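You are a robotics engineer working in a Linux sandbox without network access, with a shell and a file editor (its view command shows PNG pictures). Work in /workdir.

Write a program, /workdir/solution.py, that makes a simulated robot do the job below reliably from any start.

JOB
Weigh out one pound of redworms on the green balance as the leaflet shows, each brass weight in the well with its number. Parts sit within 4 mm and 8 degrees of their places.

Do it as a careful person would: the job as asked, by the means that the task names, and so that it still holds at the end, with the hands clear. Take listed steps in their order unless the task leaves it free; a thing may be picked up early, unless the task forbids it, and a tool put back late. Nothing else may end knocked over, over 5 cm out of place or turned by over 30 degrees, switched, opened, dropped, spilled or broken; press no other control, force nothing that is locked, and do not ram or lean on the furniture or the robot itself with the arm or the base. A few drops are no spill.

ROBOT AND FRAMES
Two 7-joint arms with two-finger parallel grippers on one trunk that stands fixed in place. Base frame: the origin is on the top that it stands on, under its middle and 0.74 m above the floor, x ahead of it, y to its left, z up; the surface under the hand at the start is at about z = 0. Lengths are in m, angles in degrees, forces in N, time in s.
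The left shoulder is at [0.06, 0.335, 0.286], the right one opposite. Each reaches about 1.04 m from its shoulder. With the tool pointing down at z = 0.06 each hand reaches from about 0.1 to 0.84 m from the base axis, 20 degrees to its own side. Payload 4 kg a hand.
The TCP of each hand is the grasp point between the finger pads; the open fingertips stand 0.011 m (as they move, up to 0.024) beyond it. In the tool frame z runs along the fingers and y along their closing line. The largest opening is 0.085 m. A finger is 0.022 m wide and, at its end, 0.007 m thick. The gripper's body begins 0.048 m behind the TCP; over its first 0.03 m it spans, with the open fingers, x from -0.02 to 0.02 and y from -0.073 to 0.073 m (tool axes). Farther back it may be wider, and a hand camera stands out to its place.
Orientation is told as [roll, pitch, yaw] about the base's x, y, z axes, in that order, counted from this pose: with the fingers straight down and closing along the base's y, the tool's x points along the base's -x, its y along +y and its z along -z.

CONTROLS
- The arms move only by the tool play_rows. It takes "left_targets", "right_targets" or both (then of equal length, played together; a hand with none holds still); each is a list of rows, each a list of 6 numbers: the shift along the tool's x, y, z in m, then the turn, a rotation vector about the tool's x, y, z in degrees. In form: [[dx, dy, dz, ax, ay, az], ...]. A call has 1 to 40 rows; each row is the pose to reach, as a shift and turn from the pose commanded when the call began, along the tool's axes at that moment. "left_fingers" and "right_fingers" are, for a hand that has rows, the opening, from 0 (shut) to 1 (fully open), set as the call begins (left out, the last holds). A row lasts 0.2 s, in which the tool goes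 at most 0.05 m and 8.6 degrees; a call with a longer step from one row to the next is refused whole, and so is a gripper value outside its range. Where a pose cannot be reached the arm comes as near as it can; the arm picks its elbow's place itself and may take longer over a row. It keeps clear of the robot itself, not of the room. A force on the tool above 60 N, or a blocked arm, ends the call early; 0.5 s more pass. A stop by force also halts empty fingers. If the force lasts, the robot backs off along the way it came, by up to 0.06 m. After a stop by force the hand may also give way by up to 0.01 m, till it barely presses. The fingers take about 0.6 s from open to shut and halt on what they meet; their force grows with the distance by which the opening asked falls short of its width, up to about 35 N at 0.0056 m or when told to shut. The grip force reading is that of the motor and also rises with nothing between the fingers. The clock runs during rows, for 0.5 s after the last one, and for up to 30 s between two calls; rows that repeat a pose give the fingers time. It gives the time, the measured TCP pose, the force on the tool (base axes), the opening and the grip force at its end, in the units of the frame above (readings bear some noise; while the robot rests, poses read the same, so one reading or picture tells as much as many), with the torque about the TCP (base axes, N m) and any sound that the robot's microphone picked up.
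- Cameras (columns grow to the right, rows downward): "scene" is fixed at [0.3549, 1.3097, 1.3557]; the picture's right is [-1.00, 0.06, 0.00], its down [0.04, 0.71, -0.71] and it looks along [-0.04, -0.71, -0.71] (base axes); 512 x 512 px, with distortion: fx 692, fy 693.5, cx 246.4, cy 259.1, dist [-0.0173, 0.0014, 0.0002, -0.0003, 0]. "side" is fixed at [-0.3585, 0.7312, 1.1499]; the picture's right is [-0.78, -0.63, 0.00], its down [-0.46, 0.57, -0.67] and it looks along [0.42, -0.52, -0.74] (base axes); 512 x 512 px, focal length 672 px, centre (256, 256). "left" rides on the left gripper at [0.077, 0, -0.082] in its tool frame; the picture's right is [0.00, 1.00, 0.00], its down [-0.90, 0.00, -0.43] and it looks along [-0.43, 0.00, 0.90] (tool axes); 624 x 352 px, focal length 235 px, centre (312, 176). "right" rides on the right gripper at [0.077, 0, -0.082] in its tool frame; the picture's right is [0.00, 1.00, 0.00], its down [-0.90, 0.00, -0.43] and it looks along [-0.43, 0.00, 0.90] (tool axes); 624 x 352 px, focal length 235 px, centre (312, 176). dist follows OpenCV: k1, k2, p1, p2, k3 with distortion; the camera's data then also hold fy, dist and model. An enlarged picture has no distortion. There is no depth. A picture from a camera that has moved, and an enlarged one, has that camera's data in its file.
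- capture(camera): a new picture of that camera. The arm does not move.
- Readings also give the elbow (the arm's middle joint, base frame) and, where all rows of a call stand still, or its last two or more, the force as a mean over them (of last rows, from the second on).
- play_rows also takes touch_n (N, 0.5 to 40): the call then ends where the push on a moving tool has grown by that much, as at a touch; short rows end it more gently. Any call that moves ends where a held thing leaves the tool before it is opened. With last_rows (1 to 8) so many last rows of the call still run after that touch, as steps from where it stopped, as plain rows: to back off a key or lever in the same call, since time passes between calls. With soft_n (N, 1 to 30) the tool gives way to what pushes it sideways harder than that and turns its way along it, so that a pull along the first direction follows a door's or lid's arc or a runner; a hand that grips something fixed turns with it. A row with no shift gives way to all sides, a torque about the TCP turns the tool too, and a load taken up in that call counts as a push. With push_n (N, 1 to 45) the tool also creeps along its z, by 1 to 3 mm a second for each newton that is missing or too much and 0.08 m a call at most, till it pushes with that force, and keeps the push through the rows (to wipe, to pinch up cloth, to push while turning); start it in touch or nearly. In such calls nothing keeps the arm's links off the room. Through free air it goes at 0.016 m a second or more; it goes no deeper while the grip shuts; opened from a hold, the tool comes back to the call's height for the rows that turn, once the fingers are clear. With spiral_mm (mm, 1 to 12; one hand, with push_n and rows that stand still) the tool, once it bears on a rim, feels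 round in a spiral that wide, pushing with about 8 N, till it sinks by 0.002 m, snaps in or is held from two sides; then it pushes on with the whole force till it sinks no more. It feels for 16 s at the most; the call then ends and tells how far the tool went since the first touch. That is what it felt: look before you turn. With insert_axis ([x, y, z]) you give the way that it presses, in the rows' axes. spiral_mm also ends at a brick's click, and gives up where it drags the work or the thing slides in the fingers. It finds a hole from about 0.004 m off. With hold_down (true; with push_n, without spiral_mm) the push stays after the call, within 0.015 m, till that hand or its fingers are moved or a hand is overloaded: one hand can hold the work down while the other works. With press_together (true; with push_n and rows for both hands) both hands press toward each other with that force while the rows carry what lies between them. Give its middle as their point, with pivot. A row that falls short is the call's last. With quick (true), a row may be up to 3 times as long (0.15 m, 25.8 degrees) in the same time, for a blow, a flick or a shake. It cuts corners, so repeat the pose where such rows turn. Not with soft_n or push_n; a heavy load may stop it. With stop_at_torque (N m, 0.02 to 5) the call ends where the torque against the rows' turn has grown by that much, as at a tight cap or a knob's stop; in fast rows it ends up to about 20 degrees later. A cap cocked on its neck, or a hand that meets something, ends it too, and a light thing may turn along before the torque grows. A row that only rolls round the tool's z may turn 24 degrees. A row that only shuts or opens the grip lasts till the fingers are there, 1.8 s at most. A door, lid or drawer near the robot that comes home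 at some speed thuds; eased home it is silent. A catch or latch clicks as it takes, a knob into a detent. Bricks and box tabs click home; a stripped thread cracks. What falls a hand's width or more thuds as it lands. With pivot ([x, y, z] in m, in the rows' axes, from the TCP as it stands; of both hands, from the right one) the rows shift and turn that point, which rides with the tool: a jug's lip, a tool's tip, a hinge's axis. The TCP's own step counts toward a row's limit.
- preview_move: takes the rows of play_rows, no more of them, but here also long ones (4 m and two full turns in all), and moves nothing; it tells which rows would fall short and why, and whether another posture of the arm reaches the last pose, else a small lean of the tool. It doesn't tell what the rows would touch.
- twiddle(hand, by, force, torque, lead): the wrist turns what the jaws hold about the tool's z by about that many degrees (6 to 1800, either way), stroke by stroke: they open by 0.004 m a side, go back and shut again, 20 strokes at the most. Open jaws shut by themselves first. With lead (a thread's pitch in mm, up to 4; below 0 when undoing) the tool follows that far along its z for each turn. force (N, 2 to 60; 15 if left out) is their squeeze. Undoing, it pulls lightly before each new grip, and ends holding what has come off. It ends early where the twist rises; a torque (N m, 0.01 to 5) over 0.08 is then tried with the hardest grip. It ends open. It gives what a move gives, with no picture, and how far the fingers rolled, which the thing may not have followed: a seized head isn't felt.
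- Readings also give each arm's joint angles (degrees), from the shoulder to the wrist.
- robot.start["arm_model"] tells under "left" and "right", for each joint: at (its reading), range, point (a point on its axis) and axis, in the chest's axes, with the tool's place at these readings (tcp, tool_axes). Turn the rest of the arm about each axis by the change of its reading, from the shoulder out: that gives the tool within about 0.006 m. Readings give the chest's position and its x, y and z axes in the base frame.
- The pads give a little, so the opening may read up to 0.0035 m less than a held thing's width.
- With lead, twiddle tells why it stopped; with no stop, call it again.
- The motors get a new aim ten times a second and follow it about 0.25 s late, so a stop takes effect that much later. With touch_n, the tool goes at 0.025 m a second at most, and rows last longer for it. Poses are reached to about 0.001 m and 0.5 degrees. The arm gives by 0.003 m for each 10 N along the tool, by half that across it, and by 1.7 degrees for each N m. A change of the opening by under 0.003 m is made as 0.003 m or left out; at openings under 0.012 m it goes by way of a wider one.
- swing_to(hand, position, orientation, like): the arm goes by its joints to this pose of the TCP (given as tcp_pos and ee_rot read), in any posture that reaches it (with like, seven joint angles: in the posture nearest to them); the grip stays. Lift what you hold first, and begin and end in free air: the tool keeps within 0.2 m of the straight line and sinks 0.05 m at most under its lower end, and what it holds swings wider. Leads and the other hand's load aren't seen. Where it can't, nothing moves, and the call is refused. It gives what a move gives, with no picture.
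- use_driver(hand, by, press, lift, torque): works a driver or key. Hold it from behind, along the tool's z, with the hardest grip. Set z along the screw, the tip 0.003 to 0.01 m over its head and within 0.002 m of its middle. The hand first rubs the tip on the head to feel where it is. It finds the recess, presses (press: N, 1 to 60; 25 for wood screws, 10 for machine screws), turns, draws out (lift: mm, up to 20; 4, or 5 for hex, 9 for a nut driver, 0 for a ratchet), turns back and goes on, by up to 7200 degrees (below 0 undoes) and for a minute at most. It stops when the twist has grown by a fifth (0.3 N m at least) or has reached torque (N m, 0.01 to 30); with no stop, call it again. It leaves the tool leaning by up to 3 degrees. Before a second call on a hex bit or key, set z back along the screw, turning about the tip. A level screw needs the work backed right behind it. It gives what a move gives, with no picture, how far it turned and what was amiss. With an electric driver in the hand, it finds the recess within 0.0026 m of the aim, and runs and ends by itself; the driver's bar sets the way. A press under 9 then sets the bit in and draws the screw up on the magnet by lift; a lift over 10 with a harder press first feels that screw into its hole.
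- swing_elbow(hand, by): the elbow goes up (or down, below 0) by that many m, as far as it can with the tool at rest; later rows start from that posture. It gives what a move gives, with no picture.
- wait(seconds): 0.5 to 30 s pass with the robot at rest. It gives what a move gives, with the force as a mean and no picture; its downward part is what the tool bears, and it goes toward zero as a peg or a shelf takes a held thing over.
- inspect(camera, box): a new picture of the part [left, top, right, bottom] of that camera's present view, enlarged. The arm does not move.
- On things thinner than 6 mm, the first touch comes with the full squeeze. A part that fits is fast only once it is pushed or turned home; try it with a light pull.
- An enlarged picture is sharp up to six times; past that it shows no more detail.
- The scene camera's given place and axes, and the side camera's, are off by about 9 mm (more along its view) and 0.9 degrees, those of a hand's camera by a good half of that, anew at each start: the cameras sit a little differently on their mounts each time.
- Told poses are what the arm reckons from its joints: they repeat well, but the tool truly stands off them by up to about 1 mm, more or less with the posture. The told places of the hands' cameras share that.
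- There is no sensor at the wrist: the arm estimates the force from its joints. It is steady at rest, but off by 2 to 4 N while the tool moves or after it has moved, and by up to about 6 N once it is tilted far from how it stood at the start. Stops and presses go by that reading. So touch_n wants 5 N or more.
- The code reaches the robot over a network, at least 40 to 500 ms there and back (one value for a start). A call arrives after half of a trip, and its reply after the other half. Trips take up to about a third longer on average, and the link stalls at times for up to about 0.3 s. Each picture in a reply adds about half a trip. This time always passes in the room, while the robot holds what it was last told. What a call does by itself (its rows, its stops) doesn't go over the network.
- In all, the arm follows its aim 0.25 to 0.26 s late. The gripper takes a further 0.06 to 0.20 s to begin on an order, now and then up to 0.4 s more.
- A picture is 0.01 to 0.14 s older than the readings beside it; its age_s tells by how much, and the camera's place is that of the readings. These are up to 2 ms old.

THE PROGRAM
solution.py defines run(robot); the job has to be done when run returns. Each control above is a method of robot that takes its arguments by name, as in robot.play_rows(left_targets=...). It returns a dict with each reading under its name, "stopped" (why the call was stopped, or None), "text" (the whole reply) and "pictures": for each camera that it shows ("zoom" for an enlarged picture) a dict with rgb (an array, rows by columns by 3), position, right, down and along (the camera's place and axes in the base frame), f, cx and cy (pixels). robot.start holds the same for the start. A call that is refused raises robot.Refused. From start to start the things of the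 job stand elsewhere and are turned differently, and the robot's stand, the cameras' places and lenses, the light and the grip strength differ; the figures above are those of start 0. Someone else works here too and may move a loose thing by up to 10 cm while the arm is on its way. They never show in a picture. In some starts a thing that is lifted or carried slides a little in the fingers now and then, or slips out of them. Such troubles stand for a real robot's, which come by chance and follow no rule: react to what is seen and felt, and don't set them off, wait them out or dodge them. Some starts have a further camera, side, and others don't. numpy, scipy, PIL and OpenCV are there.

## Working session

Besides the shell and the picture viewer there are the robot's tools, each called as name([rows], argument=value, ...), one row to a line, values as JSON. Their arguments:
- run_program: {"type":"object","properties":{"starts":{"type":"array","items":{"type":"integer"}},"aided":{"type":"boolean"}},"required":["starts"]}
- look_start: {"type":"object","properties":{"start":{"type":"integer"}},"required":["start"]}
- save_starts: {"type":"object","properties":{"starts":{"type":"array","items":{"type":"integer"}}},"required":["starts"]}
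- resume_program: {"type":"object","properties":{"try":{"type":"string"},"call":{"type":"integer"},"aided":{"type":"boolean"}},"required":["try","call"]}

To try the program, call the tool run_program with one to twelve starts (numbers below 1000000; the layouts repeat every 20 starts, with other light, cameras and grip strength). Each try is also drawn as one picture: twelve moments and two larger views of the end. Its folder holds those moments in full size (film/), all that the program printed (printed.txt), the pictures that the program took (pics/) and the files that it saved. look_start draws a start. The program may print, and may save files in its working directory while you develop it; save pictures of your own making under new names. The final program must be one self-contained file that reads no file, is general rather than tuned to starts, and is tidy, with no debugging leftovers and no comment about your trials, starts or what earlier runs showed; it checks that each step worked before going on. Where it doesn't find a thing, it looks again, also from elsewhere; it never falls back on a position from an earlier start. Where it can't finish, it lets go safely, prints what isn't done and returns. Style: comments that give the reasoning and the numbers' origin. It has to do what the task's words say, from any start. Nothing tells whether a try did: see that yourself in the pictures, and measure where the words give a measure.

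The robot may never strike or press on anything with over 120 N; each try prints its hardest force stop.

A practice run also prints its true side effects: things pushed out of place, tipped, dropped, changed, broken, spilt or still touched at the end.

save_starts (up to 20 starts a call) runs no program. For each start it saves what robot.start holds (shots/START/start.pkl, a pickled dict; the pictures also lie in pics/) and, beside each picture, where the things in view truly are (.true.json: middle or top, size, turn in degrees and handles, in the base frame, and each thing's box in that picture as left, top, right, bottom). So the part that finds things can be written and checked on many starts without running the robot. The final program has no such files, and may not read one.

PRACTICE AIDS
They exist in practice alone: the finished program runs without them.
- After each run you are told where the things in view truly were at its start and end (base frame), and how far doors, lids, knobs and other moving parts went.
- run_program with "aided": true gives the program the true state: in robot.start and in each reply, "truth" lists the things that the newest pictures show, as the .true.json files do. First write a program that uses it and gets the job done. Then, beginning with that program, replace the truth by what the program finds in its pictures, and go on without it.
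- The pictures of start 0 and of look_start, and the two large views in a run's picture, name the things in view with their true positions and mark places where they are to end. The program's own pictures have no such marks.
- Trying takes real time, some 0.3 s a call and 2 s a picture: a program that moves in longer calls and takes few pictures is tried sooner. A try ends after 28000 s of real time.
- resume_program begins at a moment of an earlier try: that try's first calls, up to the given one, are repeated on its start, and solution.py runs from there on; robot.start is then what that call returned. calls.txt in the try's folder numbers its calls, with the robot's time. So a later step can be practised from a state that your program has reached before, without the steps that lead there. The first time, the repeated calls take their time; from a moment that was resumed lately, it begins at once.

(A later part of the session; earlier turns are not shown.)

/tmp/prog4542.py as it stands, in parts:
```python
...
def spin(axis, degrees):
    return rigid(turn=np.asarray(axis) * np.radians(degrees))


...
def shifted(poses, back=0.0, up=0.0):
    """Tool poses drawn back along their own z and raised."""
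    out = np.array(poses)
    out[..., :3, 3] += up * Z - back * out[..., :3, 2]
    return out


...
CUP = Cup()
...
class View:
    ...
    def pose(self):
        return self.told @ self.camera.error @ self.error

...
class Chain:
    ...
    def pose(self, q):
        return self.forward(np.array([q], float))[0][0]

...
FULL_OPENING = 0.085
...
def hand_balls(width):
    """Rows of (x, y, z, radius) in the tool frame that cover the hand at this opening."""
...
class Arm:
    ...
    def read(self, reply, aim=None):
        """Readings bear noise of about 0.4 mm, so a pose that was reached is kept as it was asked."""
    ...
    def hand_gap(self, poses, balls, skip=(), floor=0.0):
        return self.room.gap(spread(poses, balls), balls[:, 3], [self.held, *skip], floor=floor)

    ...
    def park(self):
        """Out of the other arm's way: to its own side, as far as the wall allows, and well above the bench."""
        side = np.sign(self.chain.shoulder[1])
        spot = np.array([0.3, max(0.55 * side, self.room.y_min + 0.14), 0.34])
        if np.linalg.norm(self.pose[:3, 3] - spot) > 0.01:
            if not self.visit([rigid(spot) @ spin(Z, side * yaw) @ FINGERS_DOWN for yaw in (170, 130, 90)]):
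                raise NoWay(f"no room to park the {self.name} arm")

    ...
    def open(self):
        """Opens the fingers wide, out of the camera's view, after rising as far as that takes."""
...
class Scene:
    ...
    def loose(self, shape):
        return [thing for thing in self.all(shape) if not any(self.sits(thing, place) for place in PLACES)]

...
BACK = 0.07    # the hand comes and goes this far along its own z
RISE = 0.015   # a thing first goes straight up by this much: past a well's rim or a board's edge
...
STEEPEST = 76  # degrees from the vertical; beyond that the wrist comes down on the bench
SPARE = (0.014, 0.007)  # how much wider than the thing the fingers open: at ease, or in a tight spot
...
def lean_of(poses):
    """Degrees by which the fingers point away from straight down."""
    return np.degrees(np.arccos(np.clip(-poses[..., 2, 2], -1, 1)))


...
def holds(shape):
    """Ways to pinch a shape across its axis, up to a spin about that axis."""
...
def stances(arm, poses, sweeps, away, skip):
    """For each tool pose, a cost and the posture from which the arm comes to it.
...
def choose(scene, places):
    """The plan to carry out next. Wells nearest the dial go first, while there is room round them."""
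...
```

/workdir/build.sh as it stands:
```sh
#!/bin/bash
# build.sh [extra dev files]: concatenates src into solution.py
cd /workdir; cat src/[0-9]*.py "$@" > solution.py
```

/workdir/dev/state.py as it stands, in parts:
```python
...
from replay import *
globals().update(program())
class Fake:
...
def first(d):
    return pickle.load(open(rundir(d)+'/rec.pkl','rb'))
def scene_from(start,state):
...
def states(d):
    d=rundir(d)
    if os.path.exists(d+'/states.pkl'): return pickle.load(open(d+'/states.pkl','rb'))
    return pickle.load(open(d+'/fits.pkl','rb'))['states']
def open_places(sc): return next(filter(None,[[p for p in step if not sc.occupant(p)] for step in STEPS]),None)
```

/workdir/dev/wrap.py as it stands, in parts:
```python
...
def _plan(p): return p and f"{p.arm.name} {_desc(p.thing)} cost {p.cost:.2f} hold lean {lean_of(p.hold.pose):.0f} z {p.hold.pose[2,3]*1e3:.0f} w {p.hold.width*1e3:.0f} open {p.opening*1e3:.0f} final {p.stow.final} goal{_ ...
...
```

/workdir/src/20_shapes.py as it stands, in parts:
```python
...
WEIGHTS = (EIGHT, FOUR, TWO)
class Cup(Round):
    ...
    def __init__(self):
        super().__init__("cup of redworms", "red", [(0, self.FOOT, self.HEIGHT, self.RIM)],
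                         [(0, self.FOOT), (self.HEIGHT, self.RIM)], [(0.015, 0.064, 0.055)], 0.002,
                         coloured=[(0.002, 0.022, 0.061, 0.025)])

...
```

```bash
cd /workdir; cat > /tmp/d1.py <<'EOF'
import sys; sys.path.insert(0,'/workdir/dev')
from state import *
sc=scene_from(first('008_start4'),states('008_start4')[-1]); thing=sc.loose(CUP)[0]
print(thing.pose, thing.middle)
thing.pose = thing.pose @ spin(Z, np.degrees(np.arctan2(thing.pose[2, 1], thing.pose[2, 0])))
spins=np.array([spin(Z, turn) for turn in range(0, 360, 15)])
for arm in sc.arms:
    arm.other.park()
    for hold in holds(CUP):
        P=thing.pose@spins@hold.pose; P=P[lean_of(P)<STEEPEST]
        if not len(P): continue
        for spare in SPARE[1:]:
            sweeps = [(hold.width, 0, 0), *((hold.width + spare, back, 0) for back in (0, 0.01, 0.022, 0.04)), (FULL_OPENING, BACK, 0), (hold.width, 0, RISE), (hold.width, 0.035, RISE)]
            G=np.array([arm.hand_gap(shifted(P,b,u),hand_balls(round(w,3)),[thing]) for w,b,u in sweeps])
            i=G.min(0).argmax()
            c,_=stances(arm,P,sweeps,[(BACK,0),(BACK,RISE)],[thing])
            if G.min(0).max()>-.004: print(arm.name,f'lean {np.degrees(np.arctan2(-hold.pose[0,2],-hold.pose[2,2])):.0f} z {hold.pose[2,3]*1e3:.0f} cost {hold.cost:.1f} best gaps',(G[:,i]*1e3).round(),'lean',lean_of(P[i]).round(),'stance',c.min().round(1))
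EOF
OMP_NUM_THREADS=1 python /tmp/d1.py
```

```text
[[ 0.05   0.668 -0.743  0.146]
 [-0.045  0.744  0.666  0.013]
 [ 0.998 -0.     0.067  0.024]
 [ 0.     0.     0.     1.   ]] [0.121 0.036 0.026]
left lean -120 z 52 cost 2.0 best gaps [-4. -4.  4.  5. 11. 25.  1. 10.] lean 37.0 stance inf
left lean -120 z 50 cost 2.1 best gaps [ 0.  0.  6.  6. 14. 28.  1. 12.] lean 37.0 stance inf
left lean -120 z 57 cost 2.3 best gaps [-4. -3.  2.  5.  8. 22. -2.  6.] lean 37.0 stance inf
left lean -120 z 54 cost 2.3 best gaps [ 0. -0.  5.  5. 11. 24.  1.  9.] lean 37.0 stance inf
left lean -120 z 57 cost 2.4 best gaps [-1. -3.  3.  3.  8. 22. -2.  7.] lean 37.0 stance inf
left lean -45 z 73 cost 1.5 best gaps [ 0. -1.  1.  2. 12. 12. -3. 10.] lean 43.0 stance inf
left lean -30 z 68 cost 0.8 best gaps [-1. -3.  2.  4. 10. 19. -4.  9.] lean 57.0 stance inf
left lean -30 z 71 cost 1.1 best gaps [ 2.  0.  3.  4. 13. 20. -3. 11.] lean 57.0 stance inf
left lean -30 z 75 cost 1.4 best gaps [-0. -1.  3.  5.  6. -1. -2.  5.] lean 61.0 stance inf
left lean -15 z 68 cost 0.8 best gaps [-2. -3. -1.  3. 12. 18. -2. 11.] lean 72.0 stance inf
left lean -15 z 72 cost 1.0 best gaps [-0. -2. -0.  5. 13. 19. -2. 13.] lean 72.0 stance inf
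left lean -15 z 76 cost 1.3 best gaps [ 2. -1.  2.  6. 15. 22. -2. 15.] lean 72.0 stance inf
left lean 30 z 71 cost 1.1 best gaps [-4. -4.  1.  6.  5.  5. -2.  5.] lean 61.0 stance inf
left lean 30 z 75 cost 1.4 best gaps [-1. -1.  3.  5.  6.  5. -2.  5.] lean 61.0 stance inf
left lean 45 z 73 cost 1.5 best gaps [ 0. -1.  1.  2. 12. 12. -3. 10.] lean 43.0 stance inf
left lean 75 z 55 cost 1.3 best gaps [-0. -2.  3.  5. 10. 12. -0. 10.] lean 32.0 stance inf
left lean 75 z 59 cost 1.3 best gaps [ 1. -0.  0.  4. 12. 15.  0. 12.] lean 32.0 stance inf
left lean 75 z 62 cost 1.4 best gaps [ 0. -2.  0.  5. 10. 17. -2. 10.] lean 32.0 stance inf
left lean 75 z 65 cost 1.6 best gaps [ 0. -1.  1.  4. 12. 18. -1. 11.] lean 32.0 stance inf
left lean 120 z 52 cost 2.0 best gaps [-4. -4.  4.  5. 11. 25.  1. 10.] lean 37.0 stance inf
left lean 120 z 50 cost 2.1 best gaps [ 0.  0.  6.  6. 14. 28.  1. 12.] lean 37.0 stance inf
left lean 120 z 57 cost 2.3 best gaps [-4. -3.  2.  5.  8. 22. -2.  6.] lean 37.0 stance inf
left lean 120 z 54 cost 2.3 best gaps [ 0. -0.  5.  5. 11. 24.  1.  9.] lean 37.0 stance inf
left lean 120 z 57 cost 2.4 best gaps [-1. -3.  3.  3.  8. 22. -2.  7.] lean 37.0 stance inf
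left lean 135 z 52 cost 2.3 best gaps [-0. -2.  4. 11. 10. 23. -0.  9.] lean 49.0 stance inf
left lean 135 z 57 cost 2.5 best gaps [-2. -2.  4.  6. 12. 30. -1. 10.] lean 51.0 stance inf
left lean 135 z 60 cost 2.7 best gaps [-2. -2.  4.  6. 10. 28. -1.  8.] lean 51.0 stance inf
left lean 135 z 63 cost 2.8 best gaps [-2. -2.  4.  4.  8. 26. -2.  5.] lean 51.0 stance inf
right lean -120 z 52 cost 2.0 best gaps [-4. -4.  4.  5. 11. 25.  1. 10.] lean 37.0 stance inf
right lean -120 z 50 cost 2.1 best gaps [ 0.  0.  6.  6. 14. 28.  1. 12.] lean 37.0 stance inf
right lean -120 z 57 cost 2.3 best gaps [-4. -3.  2.  5.  8. 22. -2.  6.] lean 37.0 stance inf
right lean -120 z 54 cost 2.3 best gaps [ 0. -0.  5.  5. 11. 24.  1.  9.] lean 37.0 stance inf
right lean -120 z 57 cost 2.4 best gaps [-1. -3.  3.  3.  8. 22. -2.  7.] lean 37.0 stance inf
right lean -45 z 73 cost 1.5 best gaps [ 0. -1.  1.  2. 12. 12. -3. 10.] lean 43.0 stance inf
right lean -30 z 68 cost 0.8 best gaps [-1. -3.  2.  4. 10. 19. -4.  9.] lean 57.0 stance inf
right lean -30 z 71 cost 1.1 best gaps [ 2.  0.  3.  4. 13. 20. -3. 11.] lean 57.0 stance inf
right lean -30 z 75 cost 1.4 best gaps [-0. -1.  3.  5.  6. -1. -2.  5.] lean 61.0 stance inf
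right lean -15 z 68 cost 0.8 best gaps [-2. -3. -1.  3. 12. 18. -2. 11.] lean 72.0 stance inf
right lean -15 z 72 cost 1.0 best gaps [-0. -2. -0.  5. 13. 19. -2. 13.] lean 72.0 stance inf
right lean -15 z 76 cost 1.3 best gaps [ 2. -1.  2.  6. 15. 22. -2. 15.] lean 72.0 stance inf
right lean 30 z 71 cost 1.1 best gaps [-4. -4.  1.  6.  5.  5. -2.  5.] lean 61.0 stance inf
right lean 30 z 75 cost 1.4 best gaps [-1. -1.  3.  5.  6.  5. -2.  5.] lean 61.0 stance inf
right lean 45 z 73 cost 1.5 best gaps [ 0. -1.  1.  2. 12. 12. -3. 10.] lean 43.0 stance inf
right lean 75 z 55 cost 1.3 best gaps [-0. -2.  3.  5. 10. 12. -0. 10.] lean 32.0 stance inf
right lean 75 z 59 cost 1.3 best gaps [ 1. -0.  0.  4. 12. 15.  0. 12.] lean 32.0 stance inf
right lean 75 z 62 cost 1.4 best gaps [ 0. -2.  0.  5. 10. 17. -2. 10.] lean 32.0 stance inf
right lean 75 z 65 cost 1.6 best gaps [ 0. -1.  1.  4. 12. 18. -1. 11.] lean 32.0 stance inf
right lean 120 z 52 cost 2.0 best gaps [-4. -4.  4.  5. 11. 25.  1. 10.] lean 37.0 stance inf
right lean 120 z 50 cost 2.1 best gaps [ 0.  0.  6.  6. 14. 28.  1. 12.] lean 37.0 stance inf
right lean 120 z 57 cost 2.3 best gaps [-4. -3.  2.  5.  8. 22. -2.  6.] lean 37.0 stance inf
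right lean 120 z 54 cost 2.3 best gaps [ 0. -0.  5.  5. 11. 24.  1.  9.] lean 37.0 stance inf
right lean 120 z 57 cost 2.4 best gaps [-1. -3.  3.  3.  8. 22. -2.  7.] lean 37.0 stance inf
right lean 135 z 52 cost 2.3 best gaps [-0. -2.  4. 11. 10. 23. -0.  9.] lean 49.0 stance inf
right lean 135 z 57 cost 2.5 best gaps [-2. -2.  4.  6. 12. 30. -1. 10.] lean 51.0 stance inf
right lean 135 z 60 cost 2.7 best gaps [-2. -2.  4.  6. 10. 28. -1.  8.] lean 51.0 stance inf
right lean 135 z 63 cost 2.8 best gaps [-2. -2.  4.  4.  8. 26. -2.  5.] lean 51.0 stance inf
```

```bash
cd /workdir; python - <<'EOF'
def sub(f, a, b, n=1):
    s=open(f).read(); assert s.count(a)==1, (f,a,s.count(a))
    open(f,'w').write(s.replace(a,b))
sub('src/20_shapes.py','''[(0, self.FOOT), (self.HEIGHT, self.RIM)], [(0.015, 0.064, 0.055)], 0.002,
                         coloured=[(0.002, 0.022, 0.061, 0.025)])''','''[(0, self.FOOT), (self.HEIGHT, self.RIM)], [(0.015, 0.064, 0.055), (0.002, 0.028, 0.051)],
                         0.002, coloured=[(0.002, 0.022, 0.061, 0.025)])''')
EOF
cat > /tmp/d2.py <<'EOF'
import sys,time; sys.path.insert(0,'/workdir/dev')
from state import *
print(len(holds(CUP)),[len(holds(w)) for w in WEIGHTS])
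for h in holds(CUP):
    if h.width<.053: print(f'lean {np.degrees(np.arctan2(-h.pose[0,2],-h.pose[2,2])):.0f} z {h.pose[2,3]*1e3:.0f} cost {h.cost:.1f}',end='; ')
sc=scene_from(first('008_start4'),states('008_start4')[-1])
for it in range(4):
    pl=open_places(sc)
    if not pl: break
    t0=time.time(); p=choose(sc,pl); print(_plan(p),time.time()-t0)
    if not p: break
    p.thing.pose=p.stow.goal
EOF
sed -i 's/^globals().update(program())/globals().update(program()); import os/' dev/state.py; sed -i 's/from state import \*/from state import *; from state import _plan, _S; _S["out"]=open("\/dev\/null","w")/' /tmp/d2.py; OMP_NUM_THREADS=1 python /tmp/d2.py
```

```text
183 [281, 306, 243]
lean -135 z 16 cost 2.7; lean -135 z 13 cost 2.7; lean -135 z 21 cost 2.9; lean -135 z 17 cost 2.9; lean -135 z 24 cost 3.1; lean -135 z 20 cost 3.1; lean -135 z 27 cost 3.2; lean -135 z 23 cost 3.3; lean -120 z 15 cost 2.4; lean -120 z 13 cost 2.5; lean -120 z 18 cost 2.5; lean -120 z 17 cost 2.6; lean -120 z 21 cost 2.6; lean -120 z 20 cost 2.7; lean -120 z 24 cost 2.8; lean -120 z 23 cost 2.9; lean -120 z 27 cost 2.9; lean -105 z 17 cost 2.2; lean -105 z 15 cost 2.2; lean -105 z 21 cost 2.3; lean -105 z 20 cost 2.4; lean -105 z 24 cost 2.5; lean -105 z 23 cost 2.5; lean -105 z 27 cost 2.7; lean -105 z 26 cost 2.7; lean -90 z 18 cost 1.9; lean -90 z 22 cost 2.1; lean -90 z 26 cost 2.3; lean -75 z 21 cost 1.6; lean -75 z 26 cost 1.7; lean -75 z 29 cost 1.9; lean -75 z 32 cost 2.1; lean -60 z 22 cost 1.2; lean -60 z 25 cost 1.3; lean -60 z 28 cost 1.5; lean -60 z 32 cost 1.7; lean -60 z 35 cost 2.1; lean -45 z 23 cost 0.9; lean -45 z 26 cost 1.0; lean -45 z 29 cost 1.2; lean -45 z 32 cost 1.3; lean -45 z 35 cost 1.5; lean -45 z 38 cost 1.9; lean -30 z 31 cost 2.2; lean -30 z 35 cost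 2.5; lean -30 z 39 cost 2.5; lean -30 z 40 cost 2.2; lean 30 z 31 cost 2.2; lean 30 z 35 cost 2.5; lean 30 z 39 cost 2.5; lean 30 z 40 cost 2.2; lean 45 z 23 cost 0.9; lean 45 z 26 cost 1.0; lean 45 z 29 cost 1.2; lean 45 z 32 cost 1.3; lean 45 z 35 cost 1.5; lean 45 z 38 cost 1.9; lean 60 z 22 cost 1.2; lean 60 z 25 cost 1.3; lean 60 z 28 cost 1.5; lean 60 z 32 cost 1.7; lean 60 z 35 cost 2.1; lean 75 z 21 cost 1.6; lean 75 z 26 cost 1.7; lean 75 z 29 cost 1.9; lean 75 z 32 cost 2.1; lean 90 z 18 cost 1.9; lean 90 z 22 cost 2.1; lean 90 z 26 cost 2.3; lean 105 z 17 cost 2.2; lean 105 z 15 cost 2.2; lean 105 z 21 cost 2.3; lean 105 z 20 cost 2.4; lean 105 z 24 cost 2.5; lean 105 z 23 cost 2.5; lean 105 z 27 cost 2.7; lean 105 z 26 cost 2.7; lean 120 z 15 cost 2.4; lean 120 z 13 cost 2.5; lean 120 z 18 cost 2.5; lean 120 z 17 cost 2.6; lean 120 z 21 cost 2.6; lean 120 z 20 cost 2.7; lean 120 z 24 cost 2.8; lean 120 z 23 cost 2.9; lean 120 z 27 cost 2.9; lean 135 z 16 cost 2.7; lean 135 z 13 cost 2.7; lean 135 z 21 cost 2.9; lean 135 z 17 cost 2.9; lean 135 z 24 cost 3.1; lean 135 z 20 cost 3.1; lean 135 z 27 cost 3.2; lean 135 z 23 cost 3.3; left cup of re at(121.2,35.7,26.1) tilt 86.1 yaw -41.9 cost 8.75 hold lean 90 z 19 w 51 open 65 final False goal(450.4,410.2,32.4) 11.678746938705444
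left cup of re at(440.0,442.0,34.9) tilt 86.1 yaw -71.9 cost 3.45 hold lean 45 z 59 w 55 open 69 final False goal(440.0,442.0,9.0) 10.91676664352417
left cup of re at(440.0,442.3,42.6) tilt 0.0 yaw 90.0 cost 1.04 hold lean 0 z 58 w 55 open 69 final True goal(217.6,219.7,96.2) 0.26249194145202637
```

```bash
cd /workdir; ./build.sh dev/wrap.py; python -c "import solution"
```

```text
(no output)
```

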